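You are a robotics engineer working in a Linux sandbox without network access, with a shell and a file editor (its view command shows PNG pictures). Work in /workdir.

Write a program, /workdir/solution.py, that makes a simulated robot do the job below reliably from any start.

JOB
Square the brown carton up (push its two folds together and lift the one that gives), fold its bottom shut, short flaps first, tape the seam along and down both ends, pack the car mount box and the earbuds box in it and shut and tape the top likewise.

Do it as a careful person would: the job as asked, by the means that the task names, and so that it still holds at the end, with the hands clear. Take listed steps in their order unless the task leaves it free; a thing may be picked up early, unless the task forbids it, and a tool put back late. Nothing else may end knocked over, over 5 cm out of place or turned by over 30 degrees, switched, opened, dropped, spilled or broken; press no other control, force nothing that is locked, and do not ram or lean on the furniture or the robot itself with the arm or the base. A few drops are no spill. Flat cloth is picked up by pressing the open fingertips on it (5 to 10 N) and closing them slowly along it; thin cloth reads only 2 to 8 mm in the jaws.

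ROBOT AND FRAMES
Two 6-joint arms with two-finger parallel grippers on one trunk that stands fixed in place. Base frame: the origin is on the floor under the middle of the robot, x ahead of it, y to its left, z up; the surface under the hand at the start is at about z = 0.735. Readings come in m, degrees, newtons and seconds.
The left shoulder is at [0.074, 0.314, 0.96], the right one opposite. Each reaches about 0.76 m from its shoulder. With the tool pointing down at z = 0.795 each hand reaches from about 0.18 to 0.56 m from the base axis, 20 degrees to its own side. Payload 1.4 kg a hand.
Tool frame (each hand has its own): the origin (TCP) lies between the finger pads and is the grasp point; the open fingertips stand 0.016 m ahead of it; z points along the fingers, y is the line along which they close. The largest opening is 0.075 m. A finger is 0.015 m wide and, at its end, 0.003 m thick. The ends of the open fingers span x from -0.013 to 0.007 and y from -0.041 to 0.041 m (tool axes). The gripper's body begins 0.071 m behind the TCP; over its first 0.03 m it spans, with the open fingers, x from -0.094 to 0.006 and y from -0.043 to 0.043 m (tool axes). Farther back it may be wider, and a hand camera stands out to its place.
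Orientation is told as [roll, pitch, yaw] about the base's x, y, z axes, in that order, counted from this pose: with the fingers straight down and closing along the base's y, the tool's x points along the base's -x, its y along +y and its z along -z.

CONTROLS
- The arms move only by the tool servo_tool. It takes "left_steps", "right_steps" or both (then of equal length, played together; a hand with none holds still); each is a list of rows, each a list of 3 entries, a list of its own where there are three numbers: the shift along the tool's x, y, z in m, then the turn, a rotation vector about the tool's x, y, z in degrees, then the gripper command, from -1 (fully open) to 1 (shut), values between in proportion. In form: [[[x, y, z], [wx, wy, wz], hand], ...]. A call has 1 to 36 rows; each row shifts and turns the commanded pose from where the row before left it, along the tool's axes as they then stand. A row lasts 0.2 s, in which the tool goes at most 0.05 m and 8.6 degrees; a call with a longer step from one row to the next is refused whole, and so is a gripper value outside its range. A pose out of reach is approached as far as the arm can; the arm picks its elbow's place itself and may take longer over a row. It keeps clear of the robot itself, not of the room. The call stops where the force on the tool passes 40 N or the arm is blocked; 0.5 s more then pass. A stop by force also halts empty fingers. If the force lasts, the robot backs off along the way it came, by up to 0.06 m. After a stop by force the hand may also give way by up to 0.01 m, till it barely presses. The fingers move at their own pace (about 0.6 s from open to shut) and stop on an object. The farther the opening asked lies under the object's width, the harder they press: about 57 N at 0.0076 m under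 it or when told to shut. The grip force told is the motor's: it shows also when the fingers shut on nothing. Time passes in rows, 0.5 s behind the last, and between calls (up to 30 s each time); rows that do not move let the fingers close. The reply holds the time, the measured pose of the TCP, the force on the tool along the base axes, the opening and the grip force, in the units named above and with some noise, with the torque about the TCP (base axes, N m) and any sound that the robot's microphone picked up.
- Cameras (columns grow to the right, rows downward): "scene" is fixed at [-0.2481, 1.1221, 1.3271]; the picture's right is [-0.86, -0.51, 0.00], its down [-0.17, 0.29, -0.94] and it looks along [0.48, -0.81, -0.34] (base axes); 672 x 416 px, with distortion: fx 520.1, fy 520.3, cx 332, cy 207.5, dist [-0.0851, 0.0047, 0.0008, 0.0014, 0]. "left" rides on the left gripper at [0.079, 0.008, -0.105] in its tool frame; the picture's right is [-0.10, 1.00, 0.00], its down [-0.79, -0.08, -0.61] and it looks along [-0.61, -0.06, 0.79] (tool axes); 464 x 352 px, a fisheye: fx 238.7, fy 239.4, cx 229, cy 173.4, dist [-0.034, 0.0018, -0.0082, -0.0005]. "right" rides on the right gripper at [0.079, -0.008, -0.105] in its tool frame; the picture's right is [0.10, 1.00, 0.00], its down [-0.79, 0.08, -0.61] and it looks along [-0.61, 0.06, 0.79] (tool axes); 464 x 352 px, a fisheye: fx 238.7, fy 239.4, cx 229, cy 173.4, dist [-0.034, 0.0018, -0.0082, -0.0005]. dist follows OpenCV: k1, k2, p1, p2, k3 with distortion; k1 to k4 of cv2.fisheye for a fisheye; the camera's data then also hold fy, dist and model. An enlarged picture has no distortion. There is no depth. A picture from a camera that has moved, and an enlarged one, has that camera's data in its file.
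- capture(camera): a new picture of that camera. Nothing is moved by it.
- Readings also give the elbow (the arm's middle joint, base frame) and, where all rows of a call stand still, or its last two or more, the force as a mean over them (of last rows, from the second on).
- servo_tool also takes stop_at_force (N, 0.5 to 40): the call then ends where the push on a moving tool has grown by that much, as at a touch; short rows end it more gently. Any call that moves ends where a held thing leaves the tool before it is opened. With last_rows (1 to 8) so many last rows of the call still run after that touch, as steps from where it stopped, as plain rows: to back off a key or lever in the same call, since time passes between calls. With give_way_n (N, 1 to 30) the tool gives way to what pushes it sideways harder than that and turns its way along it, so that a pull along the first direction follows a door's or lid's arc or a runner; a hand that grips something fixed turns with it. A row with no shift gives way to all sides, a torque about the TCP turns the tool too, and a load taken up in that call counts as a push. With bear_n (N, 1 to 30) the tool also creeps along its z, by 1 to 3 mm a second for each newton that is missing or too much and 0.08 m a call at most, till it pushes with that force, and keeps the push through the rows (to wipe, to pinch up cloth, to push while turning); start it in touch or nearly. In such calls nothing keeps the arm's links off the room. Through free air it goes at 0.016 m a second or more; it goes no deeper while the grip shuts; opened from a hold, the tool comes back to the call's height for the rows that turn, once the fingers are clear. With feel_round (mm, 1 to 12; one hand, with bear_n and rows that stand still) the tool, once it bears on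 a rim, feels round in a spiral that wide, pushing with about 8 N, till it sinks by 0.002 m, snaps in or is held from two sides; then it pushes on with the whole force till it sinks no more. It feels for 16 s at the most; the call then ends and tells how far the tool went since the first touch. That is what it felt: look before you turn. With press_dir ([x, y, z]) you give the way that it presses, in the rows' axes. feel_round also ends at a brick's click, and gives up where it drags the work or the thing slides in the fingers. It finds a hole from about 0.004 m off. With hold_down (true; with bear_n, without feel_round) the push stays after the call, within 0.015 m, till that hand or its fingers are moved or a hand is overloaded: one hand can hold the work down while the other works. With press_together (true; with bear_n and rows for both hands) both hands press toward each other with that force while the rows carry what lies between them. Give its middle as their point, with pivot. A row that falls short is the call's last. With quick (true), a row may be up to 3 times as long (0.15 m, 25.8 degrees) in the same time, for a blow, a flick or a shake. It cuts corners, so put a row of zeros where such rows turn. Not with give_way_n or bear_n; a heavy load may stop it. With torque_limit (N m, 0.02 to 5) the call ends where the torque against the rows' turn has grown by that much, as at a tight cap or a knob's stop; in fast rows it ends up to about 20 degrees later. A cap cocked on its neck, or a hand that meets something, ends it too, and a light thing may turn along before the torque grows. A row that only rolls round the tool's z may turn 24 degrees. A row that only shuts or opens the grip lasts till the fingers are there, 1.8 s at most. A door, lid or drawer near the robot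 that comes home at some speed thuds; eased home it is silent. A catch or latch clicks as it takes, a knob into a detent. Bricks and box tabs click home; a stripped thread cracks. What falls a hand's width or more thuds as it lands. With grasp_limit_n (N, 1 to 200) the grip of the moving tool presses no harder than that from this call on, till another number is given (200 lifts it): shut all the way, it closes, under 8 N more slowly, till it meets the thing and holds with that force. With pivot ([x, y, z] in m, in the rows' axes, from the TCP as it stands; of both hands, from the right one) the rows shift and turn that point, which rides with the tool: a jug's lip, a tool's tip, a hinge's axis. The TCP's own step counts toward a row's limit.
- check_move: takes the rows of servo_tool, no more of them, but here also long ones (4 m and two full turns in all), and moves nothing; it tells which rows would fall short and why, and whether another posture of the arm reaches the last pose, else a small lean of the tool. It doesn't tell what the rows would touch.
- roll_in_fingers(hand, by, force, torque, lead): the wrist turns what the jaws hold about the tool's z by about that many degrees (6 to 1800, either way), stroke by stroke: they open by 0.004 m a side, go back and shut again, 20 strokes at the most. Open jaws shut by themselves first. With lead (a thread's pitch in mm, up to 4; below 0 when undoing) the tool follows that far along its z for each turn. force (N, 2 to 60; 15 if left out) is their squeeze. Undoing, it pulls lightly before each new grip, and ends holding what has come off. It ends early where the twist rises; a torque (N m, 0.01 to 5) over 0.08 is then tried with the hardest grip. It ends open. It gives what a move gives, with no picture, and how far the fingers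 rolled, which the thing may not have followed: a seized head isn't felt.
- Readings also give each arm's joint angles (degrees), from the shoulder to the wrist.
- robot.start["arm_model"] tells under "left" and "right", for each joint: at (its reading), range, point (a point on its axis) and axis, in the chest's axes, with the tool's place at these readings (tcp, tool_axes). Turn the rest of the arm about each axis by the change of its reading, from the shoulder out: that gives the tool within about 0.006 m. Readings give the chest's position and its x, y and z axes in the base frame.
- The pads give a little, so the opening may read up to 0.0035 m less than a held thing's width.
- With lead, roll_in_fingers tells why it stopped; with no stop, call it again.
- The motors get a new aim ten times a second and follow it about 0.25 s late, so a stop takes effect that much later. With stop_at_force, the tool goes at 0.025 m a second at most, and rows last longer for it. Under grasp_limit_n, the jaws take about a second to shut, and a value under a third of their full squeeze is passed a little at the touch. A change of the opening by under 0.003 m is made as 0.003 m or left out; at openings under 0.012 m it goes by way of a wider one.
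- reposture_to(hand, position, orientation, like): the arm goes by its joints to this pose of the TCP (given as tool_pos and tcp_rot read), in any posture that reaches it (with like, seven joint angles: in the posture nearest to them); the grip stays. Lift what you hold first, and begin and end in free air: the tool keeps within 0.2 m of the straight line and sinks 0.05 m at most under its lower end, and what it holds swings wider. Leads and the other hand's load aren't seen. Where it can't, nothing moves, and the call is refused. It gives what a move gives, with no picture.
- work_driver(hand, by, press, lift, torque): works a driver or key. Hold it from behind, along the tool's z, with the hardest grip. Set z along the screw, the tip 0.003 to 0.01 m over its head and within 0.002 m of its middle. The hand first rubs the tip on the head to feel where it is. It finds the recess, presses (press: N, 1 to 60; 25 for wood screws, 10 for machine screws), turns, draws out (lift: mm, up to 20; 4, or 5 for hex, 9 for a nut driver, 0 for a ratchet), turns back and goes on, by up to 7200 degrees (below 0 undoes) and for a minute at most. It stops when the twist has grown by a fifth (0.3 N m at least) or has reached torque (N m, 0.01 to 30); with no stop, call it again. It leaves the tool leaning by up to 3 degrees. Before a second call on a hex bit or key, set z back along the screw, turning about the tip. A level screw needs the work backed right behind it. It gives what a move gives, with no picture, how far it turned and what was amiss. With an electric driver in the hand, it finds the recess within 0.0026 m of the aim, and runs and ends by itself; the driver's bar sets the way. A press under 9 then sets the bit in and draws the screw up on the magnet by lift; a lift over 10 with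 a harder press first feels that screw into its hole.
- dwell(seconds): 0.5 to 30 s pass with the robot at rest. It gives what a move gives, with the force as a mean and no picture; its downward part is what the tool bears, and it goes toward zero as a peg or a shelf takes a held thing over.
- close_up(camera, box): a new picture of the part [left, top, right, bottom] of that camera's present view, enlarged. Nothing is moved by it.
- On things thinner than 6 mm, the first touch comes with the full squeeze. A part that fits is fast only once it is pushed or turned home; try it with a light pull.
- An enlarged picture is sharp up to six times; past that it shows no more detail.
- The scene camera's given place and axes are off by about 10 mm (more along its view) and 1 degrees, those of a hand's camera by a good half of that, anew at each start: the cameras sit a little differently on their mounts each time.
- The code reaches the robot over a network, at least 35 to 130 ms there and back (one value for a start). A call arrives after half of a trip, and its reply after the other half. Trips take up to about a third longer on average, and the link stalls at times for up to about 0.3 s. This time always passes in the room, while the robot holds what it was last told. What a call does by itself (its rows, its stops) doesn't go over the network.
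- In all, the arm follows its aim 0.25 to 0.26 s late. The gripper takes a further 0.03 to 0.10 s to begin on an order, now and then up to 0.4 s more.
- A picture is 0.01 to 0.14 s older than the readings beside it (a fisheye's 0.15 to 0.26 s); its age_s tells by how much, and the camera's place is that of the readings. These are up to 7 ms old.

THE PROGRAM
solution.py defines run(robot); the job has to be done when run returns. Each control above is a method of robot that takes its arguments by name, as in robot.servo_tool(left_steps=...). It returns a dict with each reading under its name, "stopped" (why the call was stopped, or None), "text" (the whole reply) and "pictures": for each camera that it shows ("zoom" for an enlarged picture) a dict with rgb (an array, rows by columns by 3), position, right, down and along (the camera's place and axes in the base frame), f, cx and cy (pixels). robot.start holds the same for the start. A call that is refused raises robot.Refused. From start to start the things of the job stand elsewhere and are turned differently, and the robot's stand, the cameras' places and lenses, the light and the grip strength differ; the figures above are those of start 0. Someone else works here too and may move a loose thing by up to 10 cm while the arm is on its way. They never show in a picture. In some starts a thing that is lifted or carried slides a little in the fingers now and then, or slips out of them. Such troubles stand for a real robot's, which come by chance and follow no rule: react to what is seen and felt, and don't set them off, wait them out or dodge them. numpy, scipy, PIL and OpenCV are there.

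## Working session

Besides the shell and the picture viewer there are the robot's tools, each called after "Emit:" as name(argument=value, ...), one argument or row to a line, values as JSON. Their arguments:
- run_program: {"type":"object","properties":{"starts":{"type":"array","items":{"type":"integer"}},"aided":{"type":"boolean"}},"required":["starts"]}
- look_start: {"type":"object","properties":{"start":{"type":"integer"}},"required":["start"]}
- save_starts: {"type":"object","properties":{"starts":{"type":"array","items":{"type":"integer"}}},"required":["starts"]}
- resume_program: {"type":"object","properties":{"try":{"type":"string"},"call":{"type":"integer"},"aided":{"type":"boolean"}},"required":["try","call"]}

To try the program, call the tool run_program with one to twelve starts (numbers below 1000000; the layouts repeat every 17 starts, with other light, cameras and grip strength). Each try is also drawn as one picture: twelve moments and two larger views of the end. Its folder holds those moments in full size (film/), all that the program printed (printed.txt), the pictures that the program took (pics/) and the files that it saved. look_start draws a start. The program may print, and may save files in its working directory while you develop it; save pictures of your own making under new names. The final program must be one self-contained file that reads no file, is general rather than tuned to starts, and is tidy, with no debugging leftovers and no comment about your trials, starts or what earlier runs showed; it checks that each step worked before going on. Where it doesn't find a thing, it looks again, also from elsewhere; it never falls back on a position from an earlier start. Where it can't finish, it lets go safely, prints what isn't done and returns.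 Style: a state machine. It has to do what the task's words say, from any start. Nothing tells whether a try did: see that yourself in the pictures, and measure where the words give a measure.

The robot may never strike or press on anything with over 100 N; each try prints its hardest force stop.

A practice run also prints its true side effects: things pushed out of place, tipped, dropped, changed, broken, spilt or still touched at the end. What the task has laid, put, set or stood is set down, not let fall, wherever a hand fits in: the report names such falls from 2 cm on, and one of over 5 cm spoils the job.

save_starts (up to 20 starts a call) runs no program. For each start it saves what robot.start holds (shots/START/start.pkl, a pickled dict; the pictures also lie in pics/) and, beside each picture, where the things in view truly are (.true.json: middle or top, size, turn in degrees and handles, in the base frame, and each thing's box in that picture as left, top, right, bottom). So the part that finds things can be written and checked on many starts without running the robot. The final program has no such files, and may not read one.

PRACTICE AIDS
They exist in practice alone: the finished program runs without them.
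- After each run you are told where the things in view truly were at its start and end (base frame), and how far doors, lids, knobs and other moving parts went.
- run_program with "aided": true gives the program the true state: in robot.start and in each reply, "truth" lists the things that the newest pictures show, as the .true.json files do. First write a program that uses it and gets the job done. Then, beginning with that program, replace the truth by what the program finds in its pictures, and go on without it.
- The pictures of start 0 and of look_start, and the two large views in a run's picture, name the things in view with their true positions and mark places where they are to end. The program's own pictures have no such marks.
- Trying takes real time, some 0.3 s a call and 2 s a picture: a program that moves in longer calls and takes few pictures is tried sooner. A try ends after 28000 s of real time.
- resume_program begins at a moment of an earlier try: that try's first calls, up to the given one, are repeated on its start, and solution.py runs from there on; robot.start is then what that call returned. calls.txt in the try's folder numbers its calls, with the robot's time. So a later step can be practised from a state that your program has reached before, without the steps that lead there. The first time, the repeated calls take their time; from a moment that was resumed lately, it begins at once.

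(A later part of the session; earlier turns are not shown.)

View /workdir/v/a.png

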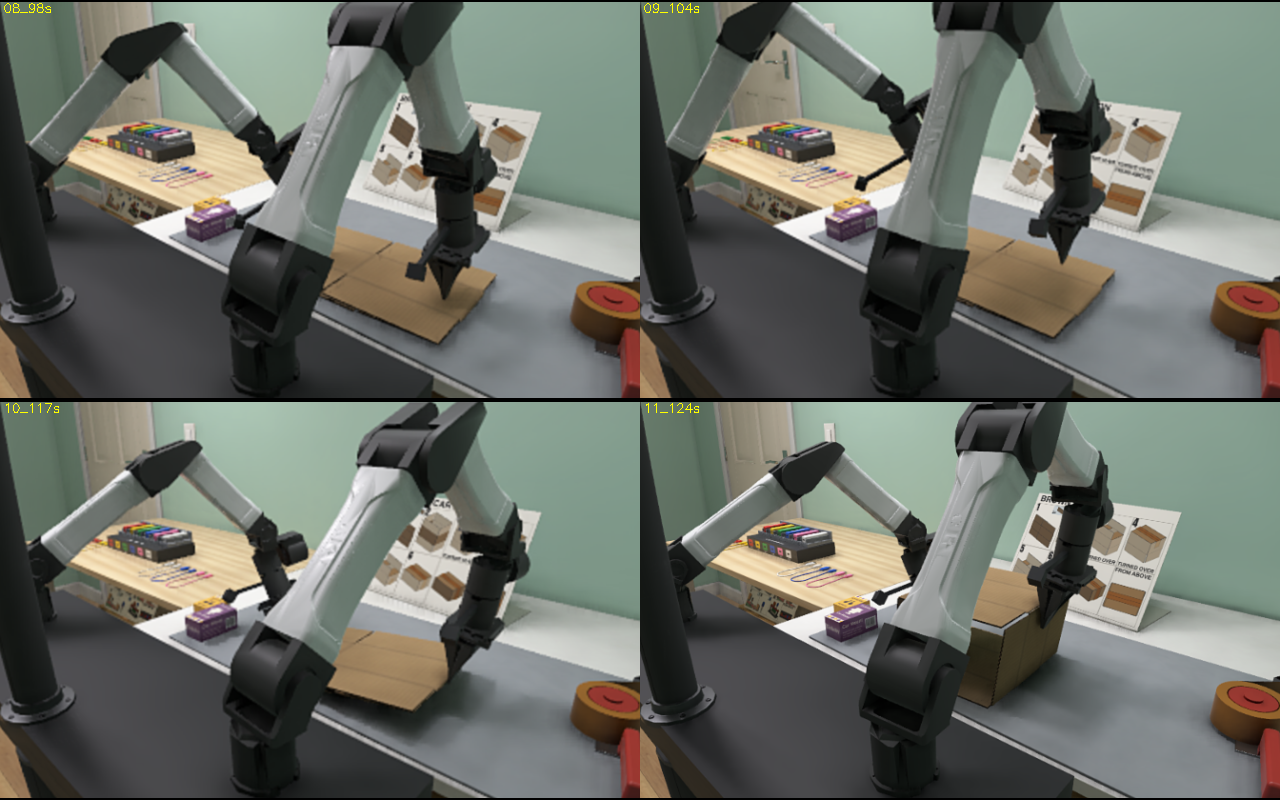

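```bash
cd /workdir && ls && wc -l p/*.py && cat p/00_base.py p/10_arm.py
```

```text
__pycache__
mk.sh
mock
mont.py
p
pics
runs
shots
solution.py
src
start0
v
   77 p/00_base.py
  253 p/10_arm.py
  271 p/20_see.py
  166 p/30_eyes.py
   49 p/35_carton.py
  634 p/40_job.py
   90 p/dev.py
 1540 total
"""Squares a flat carton up, tapes its bottom, packs two boxes in it and tapes its top."""
import itertools
from collections import namedtuple

import cv2
import numpy as np
from scipy import ndimage, optimize
from scipy.spatial.transform import Rotation


# ---------------------------------------------------------------- geometry (m, degrees)

def vec(*values):
    return np.array(values, float)


X, Y, UP, ZERO = vec(1, 0, 0), vec(0, 1, 0), vec(0, 0, 1), vec(0, 0, 0)
TOOL_DOWN = np.diag([-1.0, 1.0, -1.0])


def sin(angle):
    return np.sin(np.radians(angle))


def cos(angle):
    return np.cos(np.radians(angle))


def atan2(y, x):
    return np.degrees(np.arctan2(y, x))


def wrap(angle, period=360):
    return (angle + period / 2) % period - period / 2


def norm(v):
    return float(np.linalg.norm(v))


def unit(v):
    return np.asarray(v, float) / norm(v)


def cross(a, b):
    return vec(a[1] * b[2] - a[2] * b[1], a[2] * b[0] - a[0] * b[2], a[0] * b[1] - a[1] * b[0])


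def level(v):
    return v * vec(1, 1, 0)


def heading(angle):
    return vec(cos(angle), sin(angle), 0)


def turn(rotvec):
    return cv2.Rodrigues(np.radians(np.asarray(rotvec, float)))[0]


def rotvec(R):
    return np.degrees(Rotation.from_matrix(R).as_rotvec())


def rpy(roll, pitch, yaw):
    return turn(UP * yaw) @ turn(Y * pitch) @ turn(X * roll) @ TOOL_DOWN


def angles(R):
    return Rotation.from_matrix(R @ TOOL_DOWN).as_euler('xyz', degrees=True)


def frame(z, x=None, y=None):
    """Axes with the given z, and x or y as near as can be to the one given."""
    z = unit(z)
    x = unit(x - z * (x @ z)) if y is None else unit(cross(y, z))
    return np.stack([x, cross(z, x), z], 1)


# ---------------------------------------------------------------- the arms

JOINT_LOW, JOINT_HIGH = vec(-148, -88, 24, -88, 2, -118), vec(173, 118, 175, 88, 178, 118)
STIFFNESS = vec(80, 80, 80, 10, 10, 10)          # N m / rad
DEAD_BAND = vec(.25, .55, .6, .55, .53, .4)     # degrees of command that friction swallows
LOAD_FRICTION = 0.05                             # and this share of the load's deflection
DROOP = vec(0, .28, .05, -.1, 0, 0)
TIP = vec(0, 0, .016)
OPEN, SHUT = -1.0, 1.0
HAND = vec((-.094, -.068, -.06), (-.094, .068, -.06), (.006, -.043, -.07), (.006, .043, -.07),
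           (.103, -.022, -.1), (.103, .022, -.1), (.103, 0, -.132), (-.075, 0, -.2), (-.013, 0, -.2))

# A place for the point `at` of the tool, which pushes on the world with `push` when it is there.
Goal = namedtuple('Goal', 'p R grip push at', defaults=(None, ZERO, TIP))


def raised(goal, height):
    return goal._replace(p=goal.p + UP * height, push=ZERO)


def backed(goal, distance):
    """The goal drawn back along the fingers."""
    return goal._replace(p=goal.p - goal.R[:, 2] * distance, push=ZERO)


class Trouble(Exception):
    """A step did not come out as it should."""


def gap(width):
    """The gripper command for an opening."""
    return float(np.clip(1 - 2 * width / .075, OPEN, SHUT))


class Arm:
    """One soft arm. It plans in true joint angles and adds what load, push and friction take."""

    def __init__(self, name, reply):
        self.name = name
        self.side = 1.0 if name == 'left' else -1.0
        self.shoulder = vec(.06, .3 * self.side, .96)
        self.offset = np.zeros(6)       # true joint angles less those read
        self.shift = ZERO               # the shoulder's true place less the one told
        self.trim = np.zeros(6)
        self.lag = np.zeros(6)
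        self.weight, self.weight_at = 0.0, ZERO
        self.grip = OPEN
        self.read(reply)
        self.resync()

    def chain(self, q):
        """The TCP's pose, and a point on each joint's axis and that axis."""
        links = ((-self.side * UP, 0, vec(.02, 0, 0)), (Y, 0, vec(0, 0, .264)),
                 (Y, -90, vec(.245, 0, .06)), (Y, -90, vec(0, 0, -.074)),
                 (self.side * X, -90, ZERO), (self.side * UP, 0, vec(-.044, 0, -.1663)))
        p, R, points, axes = self.shoulder + self.shift, np.eye(3), [], []
        for angle, (axis, zero, link) in zip(q, links):
            points.append(p)
            axes.append(R @ axis)
            R = R @ turn(axis * (angle + zero))
            p = p + R @ link
        return p, R @ TOOL_DOWN, np.array(points), np.array(axes)

    def fk(self, q):
        return self.chain(q)[:2]

    def ik(self, p, R):
        """Joint angles for a pose of the TCP, and the degrees left to the nearest limit."""
        wrist = p + R @ vec(-.044, 0, -.1663) - self.shoulder - self.shift
        azimuth = atan2(wrist[1], wrist[0])
        local = turn(-UP * azimuth) @ R
        pitch = atan2(-local[0, 2], -local[2, 2])
        roll = np.degrees(np.arcsin(np.clip(local[1, 2], -1, 1)))
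        rest = (turn(Y * pitch) @ turn(X * roll)).T @ local @ TOOL_DOWN
        out, up = np.hypot(*wrist[:2]) - .02 + .074 * sin(pitch), wrist[2] + .074 * cos(pitch)
        upper, fore = .264, np.hypot(.245, .06)
        stretch = (out ** 2 + up ** 2 - upper ** 2 - fore ** 2) / (2 * upper * fore)
        bend = np.degrees(np.arccos(np.clip(stretch, -1, 1)))
        q2 = atan2(out, up) - atan2(fore * sin(bend), upper + fore * cos(bend))
        q3 = bend + atan2(.06, .245)
        q = vec(-self.side * azimuth, q2, q3, wrap(pitch + 180 - q2 - q3), 90 + self.side * roll,
                self.side * atan2(rest[1, 0], rest[0, 0]))
        elbow = bend - 12 if stretch < 1 else -12 - 100 * (stretch - 1)
        return q, min((q - JOINT_LOW).min(), (JOINT_HIGH - q).min(), elbow)

    def joints(self, goal):
        return self.ik(goal.p - goal.R @ goal.at, goal.R)[0]

    def ease(self, *goals):
        """Degrees left to the joints' limits at the worst of the goals; less near the robot's stand."""
        margins = []
        for goal in goals:
            p = goal.p - goal.R @ goal.at
            x, _, z = np.maximum(p + HAND @ goal.R.T - (.15, 0, .87), 0).T
            margins += [self.ik(p, goal.R)[1], np.hypot(x, z).min() * 600 - 10]
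        return min(margins)

    def posture(self, q, grip=None):
        return Goal(*self.fk(np.array(q, float)), grip, at=ZERO)

    def pointing(self, p, grip=SHUT, push=ZERO, at=TIP):
        """A goal for a fingertip, with the hand leaning as it comes naturally so far from the shoulder."""
        x, y, _ = p - self.shoulder
        return Goal(p, rpy(0, -np.clip((np.hypot(x, y) - .26) * 135, 10, 50), atan2(y, x)), grip, push, at)

    def deflection(self, q, force, at):
        """Degrees by which each joint's command must lead for the point `at` to exert a force."""
        p, R, points, axes = self.chain(q)
        return np.degrees(np.cross(axes, p + R @ at - points) @ force / STIFFNESS)

    def told_joints(self, p, R):
        """The joint readings that go with a pose as the robot tells it."""
        return self.ik(p + self.shift, R)[0]

    def calibrate(self, offset, shift):
        self.q = self.q + offset - self.offset
        self.offset, self.shift = offset, shift

    def read(self, reply):
        self.read_pose = np.array(reply[self.name + '_tool_pos']), rpy(*reply[self.name + '_tcp_rot'])
        self.read_joints = self.told_joints(*self.read_pose)
        self.opening = reply[self.name + '_opening']
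        self.force = np.array(reply[self.name + '_wrist_force'])

    def pose(self, at=TIP):
        """Where the point `at` of the tool has got to, and the tool's axes."""
        p, R = self.fk(self.read_joints + self.offset)
        return p + R @ at, R

    def resync(self):
        """After a stop the robot's commanded pose is the measured one."""
        self.command = self.read_pose
        self.q = self.read_joints + self.offset
        self.lead = np.zeros(6)

    def row(self, q, lead, grip):
        """The servo row to the joint angles q, with `lead` more for a push."""
        self.lag = np.clip(self.lag + (q + lead - self.q - self.lead) / .4, -1, 1)
        self.q, self.lead, self.grip = q, lead, grip
        bent = lead + self.deflection(q, UP * self.weight, self.weight_at)
        aim = q - self.offset - DROOP + self.trim + bent
        band = DEAD_BAND + LOAD_FRICTION * abs(bent)
        band[1] += .9 * max(0, sin(q[1]))
        aim += self.lag * band
        p, R = self.fk(np.clip(aim, JOINT_LOW + 1.5, JOINT_HIGH - 1.5))
        p0, R0 = self.command
        shift, spin = R0.T @ (p - self.shift - p0), rotvec(R0.T @ R)
        share = 1 / max(1, norm(shift) / .049, norm(spin) / 8.4)
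        self.command = p0 + R0 @ shift * share, R0 @ turn(spin * share)
        return [(shift * share).tolist(), (spin * share).tolist(), float(grip)]

    def leg(self, q0, goal, shares, by_joints):
        """Joint angles along a straight line to the goal, in space or in the joints."""
        if by_joints:
            q1 = self.joints(goal)
            return [q0 + (q1 - q0) * s for s in shares]
        p, R = self.fk(q0)
        p, spin = p + R @ goal.at, rotvec(R.T @ goal.R)
        return [self.joints(goal._replace(p=p + (goal.p - p) * s, R=R @ turn(spin * s)))
                for s in shares]

    def duration(self, q0, lead0, goal, by_joints, speed):
        """Rows that a leg takes at a speed in m/s."""
        poses = [self.fk(q) for q in self.leg(q0, goal, np.linspace(0, 1, 5), by_joints)]
        far = sum(norm(b[0] + b[1] @ goal.at - a[0] - a[1] @ goal.at) for a, b in zip(poses, poses[1:]))
        tcp = sum(norm(b[0] - a[0]) for a, b in zip(poses, poses[1:]))
        spin = sum(norm(rotvec(a[1].T @ b[1])) for a, b in zip(poses, poses[1:]))
        lead = self.deflection(self.joints(goal), goal.push, goal.at)
        return int(np.ceil(max(1, far / speed / .2, tcp / .04, spin / min(7.5, 3 + speed * 40),
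                               abs(lead - lead0).max() / 3.5)))


class Body:
    """Both arms, moved together through lists of goals."""

    def __init__(self, robot):
        self.robot = robot
        self.left, self.right = self.arms = Arm('left', robot.start), Arm('right', robot.start)
        self.time, self.sounds = 0.0, ''

    def note(self, reply):
        self.time = reply.get('time_s', self.time)
        self.sounds += str(reply.get('heard', ''))
        for arm in self.arms:
            if arm.name + '_tool_pos' in reply:
                arm.read(reply)
        return reply

    def play(self, plans, **options):
        """Runs each arm's list of (joints, lead, grip) points."""
        for first in range(0, len(next(iter(plans.values()))), 36):
            rows = {arm.name + '_steps': [arm.row(*point) for point in plan[first:first + 36]]
                    for arm, plan in plans.items()}
            reply = self.note(self.robot.servo_tool(**rows, **options))
            short = [arm for arm in plans if reply['stopped'] or f'\n{arm.name} hand' in '\n' + reply['text']]
            for arm in short:
                arm.resync()
            if short:
                raise Trouble(reply['stopped'] or 'a pose was out of reach')

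    def anchor(self, arm):
        """In free air: makes the robot's commanded pose the one that is on record here."""
        p, R = arm.command
        q = arm.told_joints(p, R)
        self.note(self.robot.reposture_to(hand=arm.name, position=p.tolist(), orientation=angles(R).tolist(),
                                          like=np.insert(q, 2, 0).tolist()))

    def move(self, routes, speed=.15, by_joints=False, **options):
        """routes: for each arm a goal or a list of them; the arms pass their goals in step."""
        routes = {arm: [route] if isinstance(route, Goal) else route for arm, route in routes.items()}
        plans = {arm: [(arm.q, arm.lead, arm.grip)] for arm in routes}
        for k in range(max(map(len, routes.values()))):
            goals = {arm: route[min(k, len(route) - 1)] for arm, route in routes.items()}
            count = max(arm.duration(*plans[arm][-1][:2], goal, by_joints, speed)
                        for arm, goal in goals.items())
            shares = np.arange(1, count + 1) / count
            for arm, goal in goals.items():
                q0, lead0, grip = plans[arm][-1]
                path = arm.leg(q0, goal, shares, by_joints)
                lead = arm.deflection(path[-1], goal.push, goal.at)
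                grip = grip if goal.grip is None else goal.grip
                plans[arm] += [(q, lead0 + (lead - lead0) * s, grip) for q, s in zip(path, shares)]
        self.play({arm: plan[1:] for arm, plan in plans.items()}, **options)

    def fly(self, routes):
        self.move(routes, .25, by_joints=True)

    def insist(self, goals, speed, most=.03):
        """Pushes on, level, by what each hand falls short of its goal. Gives the goals as moved."""
        aims = dict(goals)
        for _ in range(3):
            misses = {arm: level(goal.p - arm.pose(goal.at)[0]) for arm, goal in goals.items()}
            if max(map(norm, misses.values())) < .004:
                break
            for arm, goal in goals.items():
                aims[arm] = goal._replace(p=goal.p + np.clip(aims[arm].p - goal.p + misses[arm], -most, most))
            self.move(aims, speed)
        return aims

    def settle(self, *arms):
        """In free air: takes out what is left between the planned and the reached angles."""
        for arm in arms:
            error = arm.q - arm.read_joints - arm.offset
            arm.trim = np.clip(arm.trim + .7 * error, -4, 4)
        self.play({arm: [(arm.q, arm.lead, arm.grip)] for arm in arms})

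    def grip(self, arm, grip, rows=4, **options):
        self.play({arm: [(arm.q, arm.lead, grip)] * rows}, **options)

    def wait(self, seconds):
        self.note(self.robot.dwell(seconds=seconds))
```

```bash
cd /workdir && cat p/35_carton.py p/40_job.py
```

```text
# ---------------------------------------------------------------- what is known of the carton

UNFOLDED, SHORT_IN, SPRUNG, FOLDED = (0, 0, 0, 0), (0, 97, 0, 97), (53, 97, 53, 97), (90, 97, 90, 97)
HALF_LENGTH, HALF_WIDTH = LENGTH / 2 + CARD, WIDTH / 2 + CARD


class Carton(namedtuple('Carton', 'x y yaw shear standing near far')):
    """Its yaw is that of the long walls, toward the right. The near opening faces up when the
    carton stands, and away from the robot when it lies; near and far hold their flaps' folds."""

    @property
    def centre(self):
        if self.standing:
            return vec(self.x, self.y, BOARD_TOP + HEIGHT / 2 + (FLAP if self.far == UNFOLDED else CARD))
        return vec(self.x, self.y, BOARD_TOP + CARD + WIDTH / 2 * sin(self.shear))

    @property
    def top(self):
        """The middle of the standing carton's upper opening."""
        return self.centre + UP * HEIGHT / 2

    @property
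    def left(self):
        return -heading(self.yaw)

    @property
    def away(self):
        return cross(self.left, UP)

    def blocks(self):
        axes = turn(UP * self.yaw) @ turn(X * 90 * self.standing)
        return carton_blocks(self.centre, axes, self.shear, self.near, self.far)

    def leaning(self, arm, inward, forward=0):
        """Axes for a hand that leans in over its end of the carton, its camera outside."""
        out = self.left * arm.side
        return turn(-self.left * forward) @ frame(-out * sin(inward) - UP * cos(inward), x=out)

    def on_flap(self, hinge, out, fold, radius, off):
        """A point `off` outside a flap at the upper opening, and the flap's outward normal."""
        normal = out * cos(fold) + UP * sin(fold)
        return self.top + hinge + radius * (UP * cos(fold) - out * sin(fold)) + off * normal, normal

    def fold_at(self, hinge, out, point):
        """The fold of a flap that passes through this point."""
        way = point - self.top - hinge
        return wrap(atan2(-way @ out, way[2]) - 60) + 60


# ---------------------------------------------------------------- the job

REST = (0, 5, 100, 70, 90, 0)
SURVEY = (((0, 5, 100, 70, 90, 0), (12, 15, 95, 39, 66, -70)),
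          ((-15, -5, 141, 24, 53, -23), (37, -1, 106, 53, 109, 30)),
          ((2, 18, 93, 53, 44, -29), (7, -7, 141, 15, 52, -26)),
          ((14, 39, 50, 71, 45, 58), (-3, -7, 127, 62, 55, -91)),
          ((26, -5, 131, 22, 74, 22), (-10, 35, 89, 69, 49, 17)),
          ((35, -12, 123, 43, 61, -47), (0, 5, 100, 70, 90, 0)))
CAMERA = vec(.079, 0, -.105)
GUN = 'tape gun'
GUN_REST = vec(.36, -.53, 48)       # here the right hand can take the gun either way round
ROLLER, ROLLER_RADIUS = vec(.2235, -.034, 0), .012
# For packing: how far behind its middle a box is gripped, the hand's pitch, and the box's offset in the carton.
PACKING = {'car mount box': (.03, 6, -.008), 'earbuds box': (.02, 0, -.01)}

# The pose of a held thing's own axes in the tool's.
Held = namedtuple('Held', 'name at axes')


class Job:
    """The state machine. Each state does one step, checks it, and names the state to come."""

    def __init__(self, robot):
        self.body = Body(robot)
        self.eyes = Eyes(self.body)
        self.left, self.right = self.arms = self.body.arms
        self.board = self.bench = self.carton = self.gun_home = None
        self.places = {}        # (x, y, yaw) of the boxes and the gun
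        self.held = {arm: None for arm in self.arms}
        self.packed, self.ends_taped = [], 0

    # ------------------------------------------------------------ looking

    def viewpoint(self, arm, target, azimuth):
        """The pose with the camera on the target that looks most nearly this way and is easy to reach."""
        views = []
        for swing, steep, distance in itertools.product((0, 15, -15, -30), (48, 40, 56, 32), (.38, .33, .44)):
            way = heading(-arm.side * (azimuth + swing)) * cos(steep) - UP * sin(steep)
            views.append(Goal(target - way * distance, rpy(0, steep - 72, atan2(way[1], way[0])), OPEN, at=CAMERA))
            if arm.ease(views[-1]) > 8 and views[-1].p[1] * arm.side > .15:
                return views[-1]
        return arm.posture(REST, OPEN)

    def find_carton(self, *stances, arms=None):
        """Looks for the carton as it was last known, or as one of the stances given."""
        stances, arms = stances or [self.carton], arms or self.arms
        target = stances[0].centre + UP * .02
        best = 0, None
        for azimuth in (60, 80, 40):
            self.body.fly({arm: self.viewpoint(arm, target, azimuth) for arm in arms})
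            self.views = [self.eyes.take(arm) for arm in arms]
            best = max(best, self.match(stances), key=lambda found: found[0])
            if best[0] > .55:
                self.carton = best[1]
                return self.carton
        raise Trouble('the carton is not seen as it should stand')

    def match(self, stances):
        """The share of the edges shown for the stance that suits the last views best, and that stance."""
        found = []
        for stance in stances:
            x, quality = self.eyes.locate(self.views, lambda *x: Carton(*x, *stance[4:]).blocks(), stance[:4],
                                          [.01 if stance.shear < 5 else 8], (.12, .12, 40))
            found.append((quality, Carton(*x, *stance[4:])))
            if quality > .8:
                break
        return max(found, key=lambda match: match[0])

    def floor(self, points):
        """The height of the board or the table under each point; nan off the table."""
        x, y, _ = ((np.atleast_2d(points) - vec(*self.board[:2], 0)) @ turn(UP * self.board[2])).T
        table = np.where((abs(x - .15) < .41) & (abs(y) < .58), BOARD_TOP - .006, np.nan)
        return np.where((abs(x) < .23) & (abs(y) < .49), BOARD_TOP, table)

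    def origin(self, name, place):
        """The middle of a box's foot, or of the gun's handle."""
        floor = np.nan_to_num(self.floor(vec(*place[:2], 0))[0], nan=BOARD_TOP)
        return vec(*place[:2], BOARD_TOP + .029 if name == GUN else floor)

    def spot(self, name, views, guess, spans):
        """The place of a box or the gun in these views, or None."""
        height = self.origin(name, guess)[2]

        def build(x, y, yaw, z):
            return gun_blocks(vec(x, y, z), turn(UP * yaw)) if name == GUN else box_blocks(name, x, y, yaw, z)

        place, quality = self.eyes.locate(views, build, (*guess, height), [.004], spans)
        return vec(*place[:2], wrap(place[2])) if quality > .45 else None

    def search(self, arm, name):
        """Looks for a box or the gun all over this arm's side of the table."""
        views = []
        for q in (REST, (-35, 0, 110, 55, 90, 0), (35, 0, 110, 55, 90, 0), (0, -15, 130, 25, 90, 0)):
            self.body.fly({arm: arm.posture(q, OPEN)})
            views.append(self.eyes.take(arm))
            place = self.spot(name, views, (.42, .3 * arm.side, 0), (.26, .4, 175))
            if place is not None:
                return place
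        raise Trouble(f'the {name} is not found')

    # ------------------------------------------------------------ picking and placing

    def pick(self, arm, name, holds, width, force):
        """Takes a thing by the easiest of holds(place), looking at it again as the hand comes down."""
        heights = [.11, .055]
        for _ in range(8):
            if self.places.get(name) is None:
                self.places[name] = self.search(arm, name)
            place = self.places[name]
            hold = max(holds(place), key=lambda goal: arm.ease(goal, backed(goal, .11)))
            if not heights:
                break
            self.body.move({arm: backed(hold, heights[0])}, .25, by_joints=len(heights) > 1)
            seen = self.places[name] = self.spot(name, [self.eyes.take(arm)], place, (.12, .12, 40))
            if seen is not None and norm((seen - place)[:2]) < .018 and abs(wrap(seen[2] - place[2])) < 12:
                heights.pop(0)
            elif len(heights) < 2:
                heights = [.11, .055]
                self.body.move({arm: backed(hold, .11)})
        else:
            raise Trouble(f'the {name} does not stay where it is seen')
        self.body.move({arm: backed(hold, .025)}, .1)
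        self.body.settle(arm)
        self.body.move({arm: hold}, .06)
        self.body.grip(arm, SHUT, 6, grasp_limit_n=force)
        if abs(arm.opening - width) > .007:
            self.body.grip(arm, OPEN, grasp_limit_n=200)
            self.body.move({arm: backed(hold, .11)})
            raise Trouble(f'the {name} was missed')
        p, R = arm.pose(ZERO)
        way = heading(place[2])
        axes = frame(UP - R[:, 1] * R[2, 1], x=way - R[:, 1] * (R[:, 1] @ way))
        self.held[arm] = Held(name, R.T @ (self.origin(name, place) - p) * vec(1, 0, 1), R.T @ axes)
        self.weigh(arm)

    def weigh(self, arm):
        held = self.held[arm]
        weight, centre = {GUN: (4.1, vec(.12, .01, 0)), 'car mount box': (1.5, ZERO),
                          'earbuds box': (.6, ZERO)}[held.name] if held else (0, ZERO)
        arm.weight, arm.weight_at = weight, held.at + held.axes @ centre if held else ZERO

    def carried(self, arm, p, axes, push=ZERO, at=ZERO):
        """The goal that brings the point `at` of the held thing to p, and its axes to `axes`."""
        held = self.held[arm]
        return Goal(p, axes @ held.axes.T, SHUT, push, held.at + held.axes @ at)

    def resting(self, arm, place):
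        return self.carried(arm, self.origin(self.held[arm].name, place), turn(UP * place[2]))

    def let_go(self, arm, goal):
        """Lowers what is held the last bit, till it stands, and opens the hand."""
        self.body.move({arm: raised(goal, .02)}, .1)
        self.body.settle(arm)
        self.body.move({arm: goal}, .04)
        self.held[arm] = None
        self.weigh(arm)
        self.body.move({arm: goal._replace(push=-UP * 1.5)}, .04)
        self.body.grip(arm, OPEN, grasp_limit_n=200)

    def put(self, arm, place):
        name, goal = self.held[arm].name, self.resting(arm, place)
        self.body.move({arm: backed(goal, .07)}, .15)
        self.let_go(arm, goal)
        self.places[name] = np.array(place)
        self.body.move({arm: backed(goal, .11)._replace(grip=OPEN)})

    def shift(self, arm, place):
        """Moves what was just picked to another place on the table."""
        p, R = arm.pose()
        self.body.move({arm: [Goal(p + UP * .02, R), backed(Goal(p + UP * .02, R), .06)]})
        self.put(arm, place)

    def box_holds(self, name, place, back, pitch):
        p = self.origin(name, place) + UP * (BOXES[name][1][2] - .016)
        return [Goal(p - heading(yaw) * back, rpy(0, pitch, yaw), OPEN) for yaw in (place[2], place[2] + 180)]

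    def gun_holds(self, place, nose, leans):
        """Grips of the handle with the gun's nose toward the tool's x (1) or away from it (-1)."""
        axes = turn(UP * place[2])
        p = self.origin(GUN, place) + axes @ vec(.03, 0, 0)
        return [Goal(p, axes @ np.diag([nose, -nose, -1]) @ turn(Y * lean * nose), OPEN, at=ZERO) for lean in leans]

    def pick_gun(self, nose, leans):
        self.pick(self.right, GUN, lambda place: self.gun_holds(place, nose, leans), .023, 200)

    def rest(self, *arms):
        self.body.fly({arm: arm.posture(REST) for arm in arms})

    # ------------------------------------------------------------ states: making room

    def survey(self):
        views = []
        for pair in SURVEY:
            self.body.fly({arm: arm.posture(q, OPEN) for arm, q in zip(self.arms, pair)})
            views += [self.eyes.take(arm) for arm in self.arms]
        flat, self.board, quality = self.eyes.calibrate(views)
        if quality < .5:
            raise Trouble('the flat carton and the board are not seen clearly')
        self.carton = Carton(*flat, 2.0, False, UNFOLDED, UNFOLDED)
        self.bench = vec(.435, np.clip(self.board[1], -.135, -.085) + .11, 0)
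        for name in BOXES:
            self.places[name] = self.spot(name, views[0::2], (.42, .17, 0), (.25, .3, 175))
        self.places[GUN] = self.spot(GUN, views[1::2], (.38, -.56, 10), (.2, .27, 60))
        return 'make_room'

    def outline(self, name, place, margin):
        corners = grid(ZERO, np.r_[BOXES[name][1][:2] / 2 + margin, 0], np.r_[BOXES[name][1][:2] / 2 + margin, 1])
        return moved(corners, np.array([place]))[0]

    def in_the_way(self, name, place, margin=0):
        x, y, _ = (self.outline(name, place, margin) - self.bench).T
        return ((abs(x) < .16) & (y < .2)).any()

    def box_ease(self, name, place, back, pitch):
        return max(self.left.ease(hold, backed(hold, .11)) for hold in self.box_holds(name, place, back, pitch))

    def packable(self, name, place):
        return self.box_ease(name, place, *PACKING[name][:2])

    def parking_place(self, name):
        """The nearest level, free place out of the way from which a box can be packed, and the hand's
        pitch for taking it there."""
        now = self.places[name]
        pitches = {pitch: self.box_ease(name, now, 0, pitch) for pitch in (15, 0, -12, -24, -36)}
        wanted = min(8, max(pitches.values()))
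        for place in sorted(grid((.4, .27, 15), (.2, .21, 75), (.02, .01, 30)), key=lambda place: norm((place - now)[:2])):
            if (np.ptp(self.floor(self.outline(name, place, .008))) == 0 and not self.in_the_way(name, place, .01)
                    and all(norm((place - self.places[other])[:2]) > .125 for other in BOXES if other != name)
                    and self.packable(name, place) > 8):
                ease, pitch = max((min(ease, self.box_ease(name, place, 0, pitch)), pitch) for pitch, ease in pitches.items())
                if ease >= wanted:
                    return place, pitch
        raise Trouble(f'there is no room for the {name}')

    def make_room(self):
        """Moves the boxes aside where they would be hit, or could not be taken as packing needs."""
        arm = self.left
        for name in BOXES:
            if self.places[name] is None:
                self.places[name] = self.search(arm, name)
        for name in BOXES:
            if self.in_the_way(name, self.places[name]) or self.packable(name, self.places[name]) < 4:
                place, pitch = self.parking_place(name)
                self.pick(arm, name, lambda place: self.box_holds(name, place, 0, pitch), .054, 30)
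                self.shift(arm, max((place, place + (0, 0, 180)), key=lambda way: arm.ease(self.resting(arm, way))))
        return 'place_flat'

    def place_flat(self):
        """Two fingertips press on the flat carton and slide it to where both hands reach it well."""
        for _ in range(7):
            flat = self.find_carton()
            step = vec(self.bench[0], self.bench[1] - .11, -90) - flat[:3]
            if (abs(step) < (.018, .02, 7)).all():
                return 'square'
            if abs(step[2]) > 20:       # its corners swing wide, and must stay clear of what is behind the board
< truncated lines 308-400 >
...RD_TOP + lift) + turn(Y * tilt) @ vec(-.127, 0, .078)
            way, normal = axes @ vec(-cos(bend), 0, -sin(bend)), axes @ vec(-sin(bend), 0, cos(bend))
            return Goal(centre + axes @ vec(-.051, 0, .0765) + way * .048,
                        frame(-way * cos(swing) + axes[:, 1] * sin(swing), y=-normal), grip, at=ZERO)

        edge = carton.x + .127
        hold = pinch(0, edge, -22, -.004, OPEN, 30)
        behind = hold._replace(p=hold.p - hold.R[:, 2] * .06)
        self.body.fly({self.left: self.left.posture(REST), arm: raised(behind, .05)})
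        self.body.move({arm: raised(behind, -.02)})
        self.body.move({arm: [raised(hold, -.012), hold]}, .075)
        self.body.grip(arm, SHUT, 5)
        self.body.move({arm: [pinch(20, edge - .025, -18, -.005, SHUT), pinch(45, foot + .08, -15, .004, SHUT),
                              pinch(50, foot, -15, .006, SHUT), pinch(50, foot, -15, -.018, SHUT),
                              pinch(72, foot, -5, -.016, SHUT)]}, .07)
        self.body.grip(arm, .45, 3)
        upright = pinch(92, foot, 12, -.005, .45)
        self.body.move({arm: [pinch(82, foot, 5, -.005, .45), upright]}, .05)
        self.body.move({arm: upright._replace(p=upright.p - upright.R[:, 2] * .08 + UP * .01)})
        standing = Carton(*self.bench[:2], -90, 98, True, UNFOLDED, UNFOLDED)
        if not self.find_carton(standing, carton).standing:
            raise Trouble('the carton did not come to stand')
        return 'fold_short_flaps'

    # ------------------------------------------------------------ states: shutting an opening

    def fold_short_flaps(self):
        """Presses them far down into the carton, so that they spring back to level."""
        carton = self.carton

        def hinge(arm):
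            return carton.left * arm.side * .112 - UP * .004, carton.left * arm.side

        def finger(arm, fold, moment=0, off=.006):
            p, normal = carton.on_flap(*hinge(arm), fold, .055, off)
            inward = np.interp(fold, (0, 60, 110, 130), (35, 30, 20, 15))
            return Goal(p, carton.leaning(arm, inward, np.interp(fold, (0, 110), (15, 10))), SHUT, -normal * moment / .055)

        def folds():
            return [carton.fold_at(*hinge(arm), arm.pose()[0]) for arm in self.arms]

        self.body.fly({arm: raised(finger(arm, 0, off=.035), .06) for arm in self.arms})
        self.body.move({arm: finger(arm, 0, off=.035) for arm in self.arms})
        self.body.move({arm: [finger(arm, 0)] + [finger(arm, fold, .35) for fold in (20, 45, 70, 90)]
                        for arm in self.arms}, .06)
        if min(folds()) > 60:
            self.body.move({arm: [finger(arm, fold, .35) for fold in (110, 130)] for arm in self.arms}, .06)
            self.body.wait(10)
        deepest = min(folds())
        print('folds', folds())
        self.body.move({arm: [finger(arm, fold, off=off) for fold, off in ((110, .01), (85, .02), (60, .04))
                              if fold < deepest] + [raised(finger(arm, 0, off=.02), .06)] for arm in self.arms}, .12)
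        if deepest < 120:
            self.find_carton(*[carton._replace(near=(0, fold, 0, fold)) for fold in (0, 30, 60)])
            raise Trouble('the short flaps do not go down')
        self.find_carton(carton._replace(near=SHORT_IN, shear=92))
        return 'fold_long_flaps'

    def fold_long_flaps(self):
        """The left hand takes the nearer flap, the right one the other."""
        carton = self.carton

        def hinge(arm):
            return -carton.away * arm.side * .0765, -carton.away * arm.side

        def finger(arm, fold, moment=0, off=.005):
            p, normal = carton.on_flap(*hinge(arm), fold, .06, off)
            p = p + carton.left * arm.side * np.interp(fold, (30, 90), (.003, .045))
            forward = np.interp(fold, (0, 90), (22, 5) if arm is self.right else (5, 0))
            return Goal(p, carton.leaning(arm, 43, forward), SHUT, -normal * moment / .06)

        def fold(arm):
            return carton.fold_at(*hinge(arm), arm.pose()[0]) + 5

        self.body.fly({arm: raised(finger(arm, 0, off=.035), .06) for arm in self.arms})
        self.body.move({arm: finger(arm, 0, off=.03) for arm in self.arms})
        self.body.move({arm: finger(arm, 0) for arm in self.arms}, .06)
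        for moment in np.linspace(.45, .72, 10):
            self.body.move({arm: finger(arm, np.clip(fold(arm) + 20, 15, 90), moment) for arm in self.arms}, .07)
            if min(map(fold, self.arms)) > 82:
                self.body.wait(8)
                break
        reached = min(map(fold, self.arms))
        self.body.move({arm: [finger(arm, fold(arm) * .8, off=.01), raised(finger(arm, fold(arm) * .65, off=.04), .06)]
                        for arm in self.arms}, .12)
        if reached < 75:
            self.find_carton(carton, carton._replace(near=SPRUNG))
            raise Trouble('the long flaps do not go down')
        self.find_carton(carton._replace(near=SPRUNG))
        return 'tape' if self.gun_home is not None else 'turn_gun'

    def turn_gun(self):
        """The gun can only be taken the wrong way round where it lies, so it is first laid down turned."""
        self.rest(self.right)
        self.pick_gun(-1, (10, 20, 30, 40))
        self.gun_home = self.places[GUN]
        self.shift(self.right, GUN_REST)
        self.rest(self.right)
        return 'tape'

    def holding(self, lift, force, opening):
        """The left hand's open fingers on the two long flaps."""
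        carton = self.carton
        return Goal(carton.top + carton.left * .05 + UP * (.004 + lift), carton.leaning(self.left, 38), gap(opening),
                    -UP * force)

    def tape(self):
        """Runs a strip up the right end and along the seam, while the left hand holds the flaps down."""
        left, right = self.arms
        self.body.fly({left: self.holding(.08, 0, .065)})
        self.body.move({left: [self.holding(.035, 0, .065), self.holding(.015, 6, .06), self.holding(0, 14, .045)]},
                       .07)
        self.find_carton(self.carton._replace(near=FOLDED), arms=[right])
        self.rest(right)
        self.pick_gun(1, [25])
        self.body.move({right: raised(self.resting(right, self.places[GUN]), .1)})
        self.run_strip()
        self.lay_gun_down()
        self.ends_taped += 1
        self.find_carton()
        if self.ends_taped % 2:
            return 'spin'
        return 'return_gun' if self.packed else 'turn_over'

    def gun_upright(self, p, lean, push=ZERO):
        """The goal with the roller at p; the lean is the handle's, toward the left."""
        u = self.carton.left
        return self.carried(self.right, p, frame(cross(UP, u), x=-UP * cos(lean) - u * sin(lean)), push, ROLLER)

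    def gun_aloft(self):
        return self.gun_upright(vec(.44, -.27, .93), -45)

    def run_strip(self):
        left, right = self.arms
        carton = self.carton
        corner = carton.top + UP * CARD / 2 - carton.left * HALF_LENGTH
        axes, fix = np.stack([carton.left, UP, carton.away], 1), np.zeros(3)

        def roll(along, up, lean, push=(0, 0), speed=.06):
            """One move of the roller, counted from the corner; what it is off by, where it does not
            press, is taken out in the next."""
            aim, free = vec(along, up, 0), vec(*push, 0) == 0
            goal = self.gun_upright(corner + axes @ (aim + fix * free), lean, axes @ (*push, 0))
            self.body.move({right: goal}, speed)
            miss = aim - (right.pose(goal.at)[0] - corner) @ axes
            fix[:] = np.clip(fix + .6 * miss * free, -.025, .025)

        r = ROLLER_RADIUS
        self.body.fly({right: self.gun_aloft()})
        roll(-.05, -.045, -42, speed=.15)
        roll(-.025, -.048, -42)
        self.body.sounds = ''
        roll(-r, -.048, -42, (4.5, 0))
        for up in (-.03, -.012, -.003):
            roll(-r, up, -42, (4.5, 0))
        roll(-r * .7, r * .7, -36, (1.2, -1.2))
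        roll(.002, r, -28, (0, -2))
        for along, lean in ((.008, -20), (.035, -15), (.065, -15), (.095, -15)):
            roll(along, r, lean, (0, -5.5))
        self.body.move({left: [self.holding(0, 0, .045), self.holding(.06, 0, .045)]}, .1)
        self.body.fly({left: left.posture((-20, 5, 100, 70, 90, 0))})
        for along in (.13, .17, .2, .222):
            roll(along, r, -15, (0, -5.5))
        if 'rip' not in self.body.sounds:
            print('No tape was heard to unroll.')
        for along, up, lean in ((.245, r, -25), (.285, .005, -47), (.31, -.015, -50)):
            if 'snap' not in self.body.sounds:
                roll(along, up, lean)
        self.body.move({right: [self.gun_upright(corner + axes @ (along, .07, 0), -35) for along in (.27, 0)]}, .2)
        self.body.move({right: self.gun_aloft()}, .2)

    def lay_gun_down(self):
        self.body.fly({self.right: raised(self.resting(self.right, GUN_REST), .1)})
        self.put(self.right, GUN_REST)
        self.rest(self.right)

    def spin(self):
        """Two fingertips at opposite corners turn the carton end for end."""
        for _ in range(5):
            carton = self.carton
            to_go = 90 - carton.yaw
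            if abs(to_go) < 9:
                self.carton = carton._replace(yaw=carton.yaw - 180)
                return 'tape'
            angle, drift = np.clip(to_go, -100, 100), np.clip(level(self.bench - carton.centre), -.04, .04)
            walls = [(heading(carton.yaw + 90 * k), *(HALF_LENGTH, HALF_WIDTH)[::1 - 2 * (k % 2)]) for k in range(4)]
            out, corner = max(((out, out * (depth + .013) + cross(UP, out) * np.sign(angle) * (span - .025))
                               for out, depth, span in walls),
                              key=lambda peg: unit(turn(UP * angle / 2) @ peg[1]) @ heading(95))

            def peg(arm, share, off=0):
                p = carton.top + drift * share + turn(UP * angle * share) @ (corner + out * off) * arm.side
                return arm.pointing(p, at=vec(-.012, 0, -.006))

            self.body.fly({arm: raised(peg(arm, 0, .02), .07) for arm in self.arms})
            self.body.move({arm: peg(arm, 0, .02) for arm in self.arms})
            self.body.move({arm: [peg(arm, share) for share in np.linspace(0, 1, 9)] for arm in self.arms}, .08)
            self.body.move({arm: [peg(arm, 1, .02), raised(peg(arm, 1, .02), .07)] for arm in self.arms})
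            self.find_carton(Carton(*(vec(*drift[:2], angle) + carton[:3]), *carton[3:]))
        raise Trouble('the carton does not turn round')

    # ------------------------------------------------------------ states: turning over and packing

    def turn_over(self):
        """Both hands clamp the end walls and tip the carton a quarter turn away from the robot."""
        carton = self.carton
        tipped = Carton(.415, .02, -90, 90, not carton.standing, *((FOLDED, UNFOLDED)[::1 if carton.standing else -1]))

        def hold(carton):
            """The middle of the clamp, a little toward the open flaps."""
            return carton.centre + (UP if carton.standing else carton.away) * (.02 if carton.near == UNFOLDED else -.02)

        def clamp(arm, share, height, force=9, off=.004):
            u = unit(carton.left + (tipped.left - carton.left) * share)
            inward, way = -u * arm.side, turn(u * (90 * share - 60)) @ -UP
            centre = level(hold(carton) + (hold(tipped) - hold(carton)) * share) + UP * height
            return Goal(centre - inward * (HALF_LENGTH + off), frame(inward * sin(51) + way * cos(51), x=-inward),
                        gap(.055), inward * force)

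        start, end = hold(carton)[2], hold(tipped)[2]
        peak = BOARD_TOP + (.15 if carton.standing else .125)
        self.body.fly({arm: clamp(arm, 0, start + .12, 0, .05) for arm in self.arms})
        self.body.move({arm: clamp(arm, 0, start, 0, .03) for arm in self.arms})
        self.body.settle(*self.arms)
        self.body.move({arm: [clamp(arm, 0, start, 0), clamp(arm, 0, start, 4), clamp(arm, 0, start)]
                        for arm in self.arms}, .04)
        path = (0, start + .02), (.25, peak), (.5, peak), (.75, (peak + end + .035) / 2), (1, end + .02)
        self.body.move({arm: [clamp(arm, *point) for point in path] for arm in self.arms}, .06)
        self.body.move({arm: [clamp(arm, 1, end - .003, force) for force in (9, 6, 3, 0)] for arm in self.arms}, .03)
        self.body.move({arm: [clamp(arm, 1, end + .005, 0, .025), raised(clamp(arm, .7, end, 0, .06), .14)]
                        for arm in self.arms})
        if self.find_carton(tipped, carton).standing == carton.standing:
            raise Trouble('the carton did not tip over')
        return 'pack' if self.carton.standing else 'turn_over'

    def pack(self):
        """Sets the next box down across the middle of the carton, clear of the short flaps' swing."""
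        arm, name = self.left, list(BOXES)[len(self.packed)]
        back, pitch, offset = PACKING[name]
        carton = self.carton
        self.rest(*self.arms)
        self.pick(arm, name, lambda place: self.box_holds(name, place, back, pitch), .054, 30)
        floor = BOARD_TOP + CARD + sum(BOXES[other][1][2] for other in self.packed)
        way = carton.away * -np.sign(self.held[arm].axes[0, 0])

        def inside(foot, tilt):
            return self.carried(arm, level(carton.centre + carton.away * offset) + UP * foot,
                                turn(-carton.left * tilt) @ frame(UP, x=way))

        p, R = arm.pose()
        self.body.move({arm: Goal(p + UP * .1, R)})
        over = inside(.955, 14 + pitch)
        self.body.fly({arm: over._replace(p=vec(.36, .25, .955))})
        self.body.move({arm: over})
        self.body.settle(arm)
        self.body.move({arm: [inside(.88, 6 + pitch), inside(floor + .05, 2)]}, .1)
        self.let_go(arm, inside(floor, 0))
        self.body.move({arm: [goal._replace(grip=gap(.07)) for goal in (
            Goal(*self.above(carton, .86, 0)), Goal(*self.above(carton, .96, 14)))]})
        self.packed.append(name)
        self.find_carton()
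        return 'pack' if len(self.packed) < len(BOXES) else 'fold_short_flaps'

    @staticmethod
    def above(carton, height, tilt):
        return level(carton.centre - carton.away * .034) + UP * height, rpy(0, -tilt, carton.yaw + 90)

    def return_gun(self):
        self.rest(*self.arms)
        self.pick_gun(-1, [max((10, 20, 30, 40), key=lambda lean: min(
            self.right.ease(*self.gun_holds(place, -1, [lean])) for place in (self.gun_home, self.places[GUN])))])
        self.shift(self.right, self.gun_home)
        self.rest(self.right)
        return None

    # ------------------------------------------------------------ the machine

    def run(self, state='survey'):
        while state:
            state = getattr(self, state)()


def run(robot):
    Job(robot).run()
```

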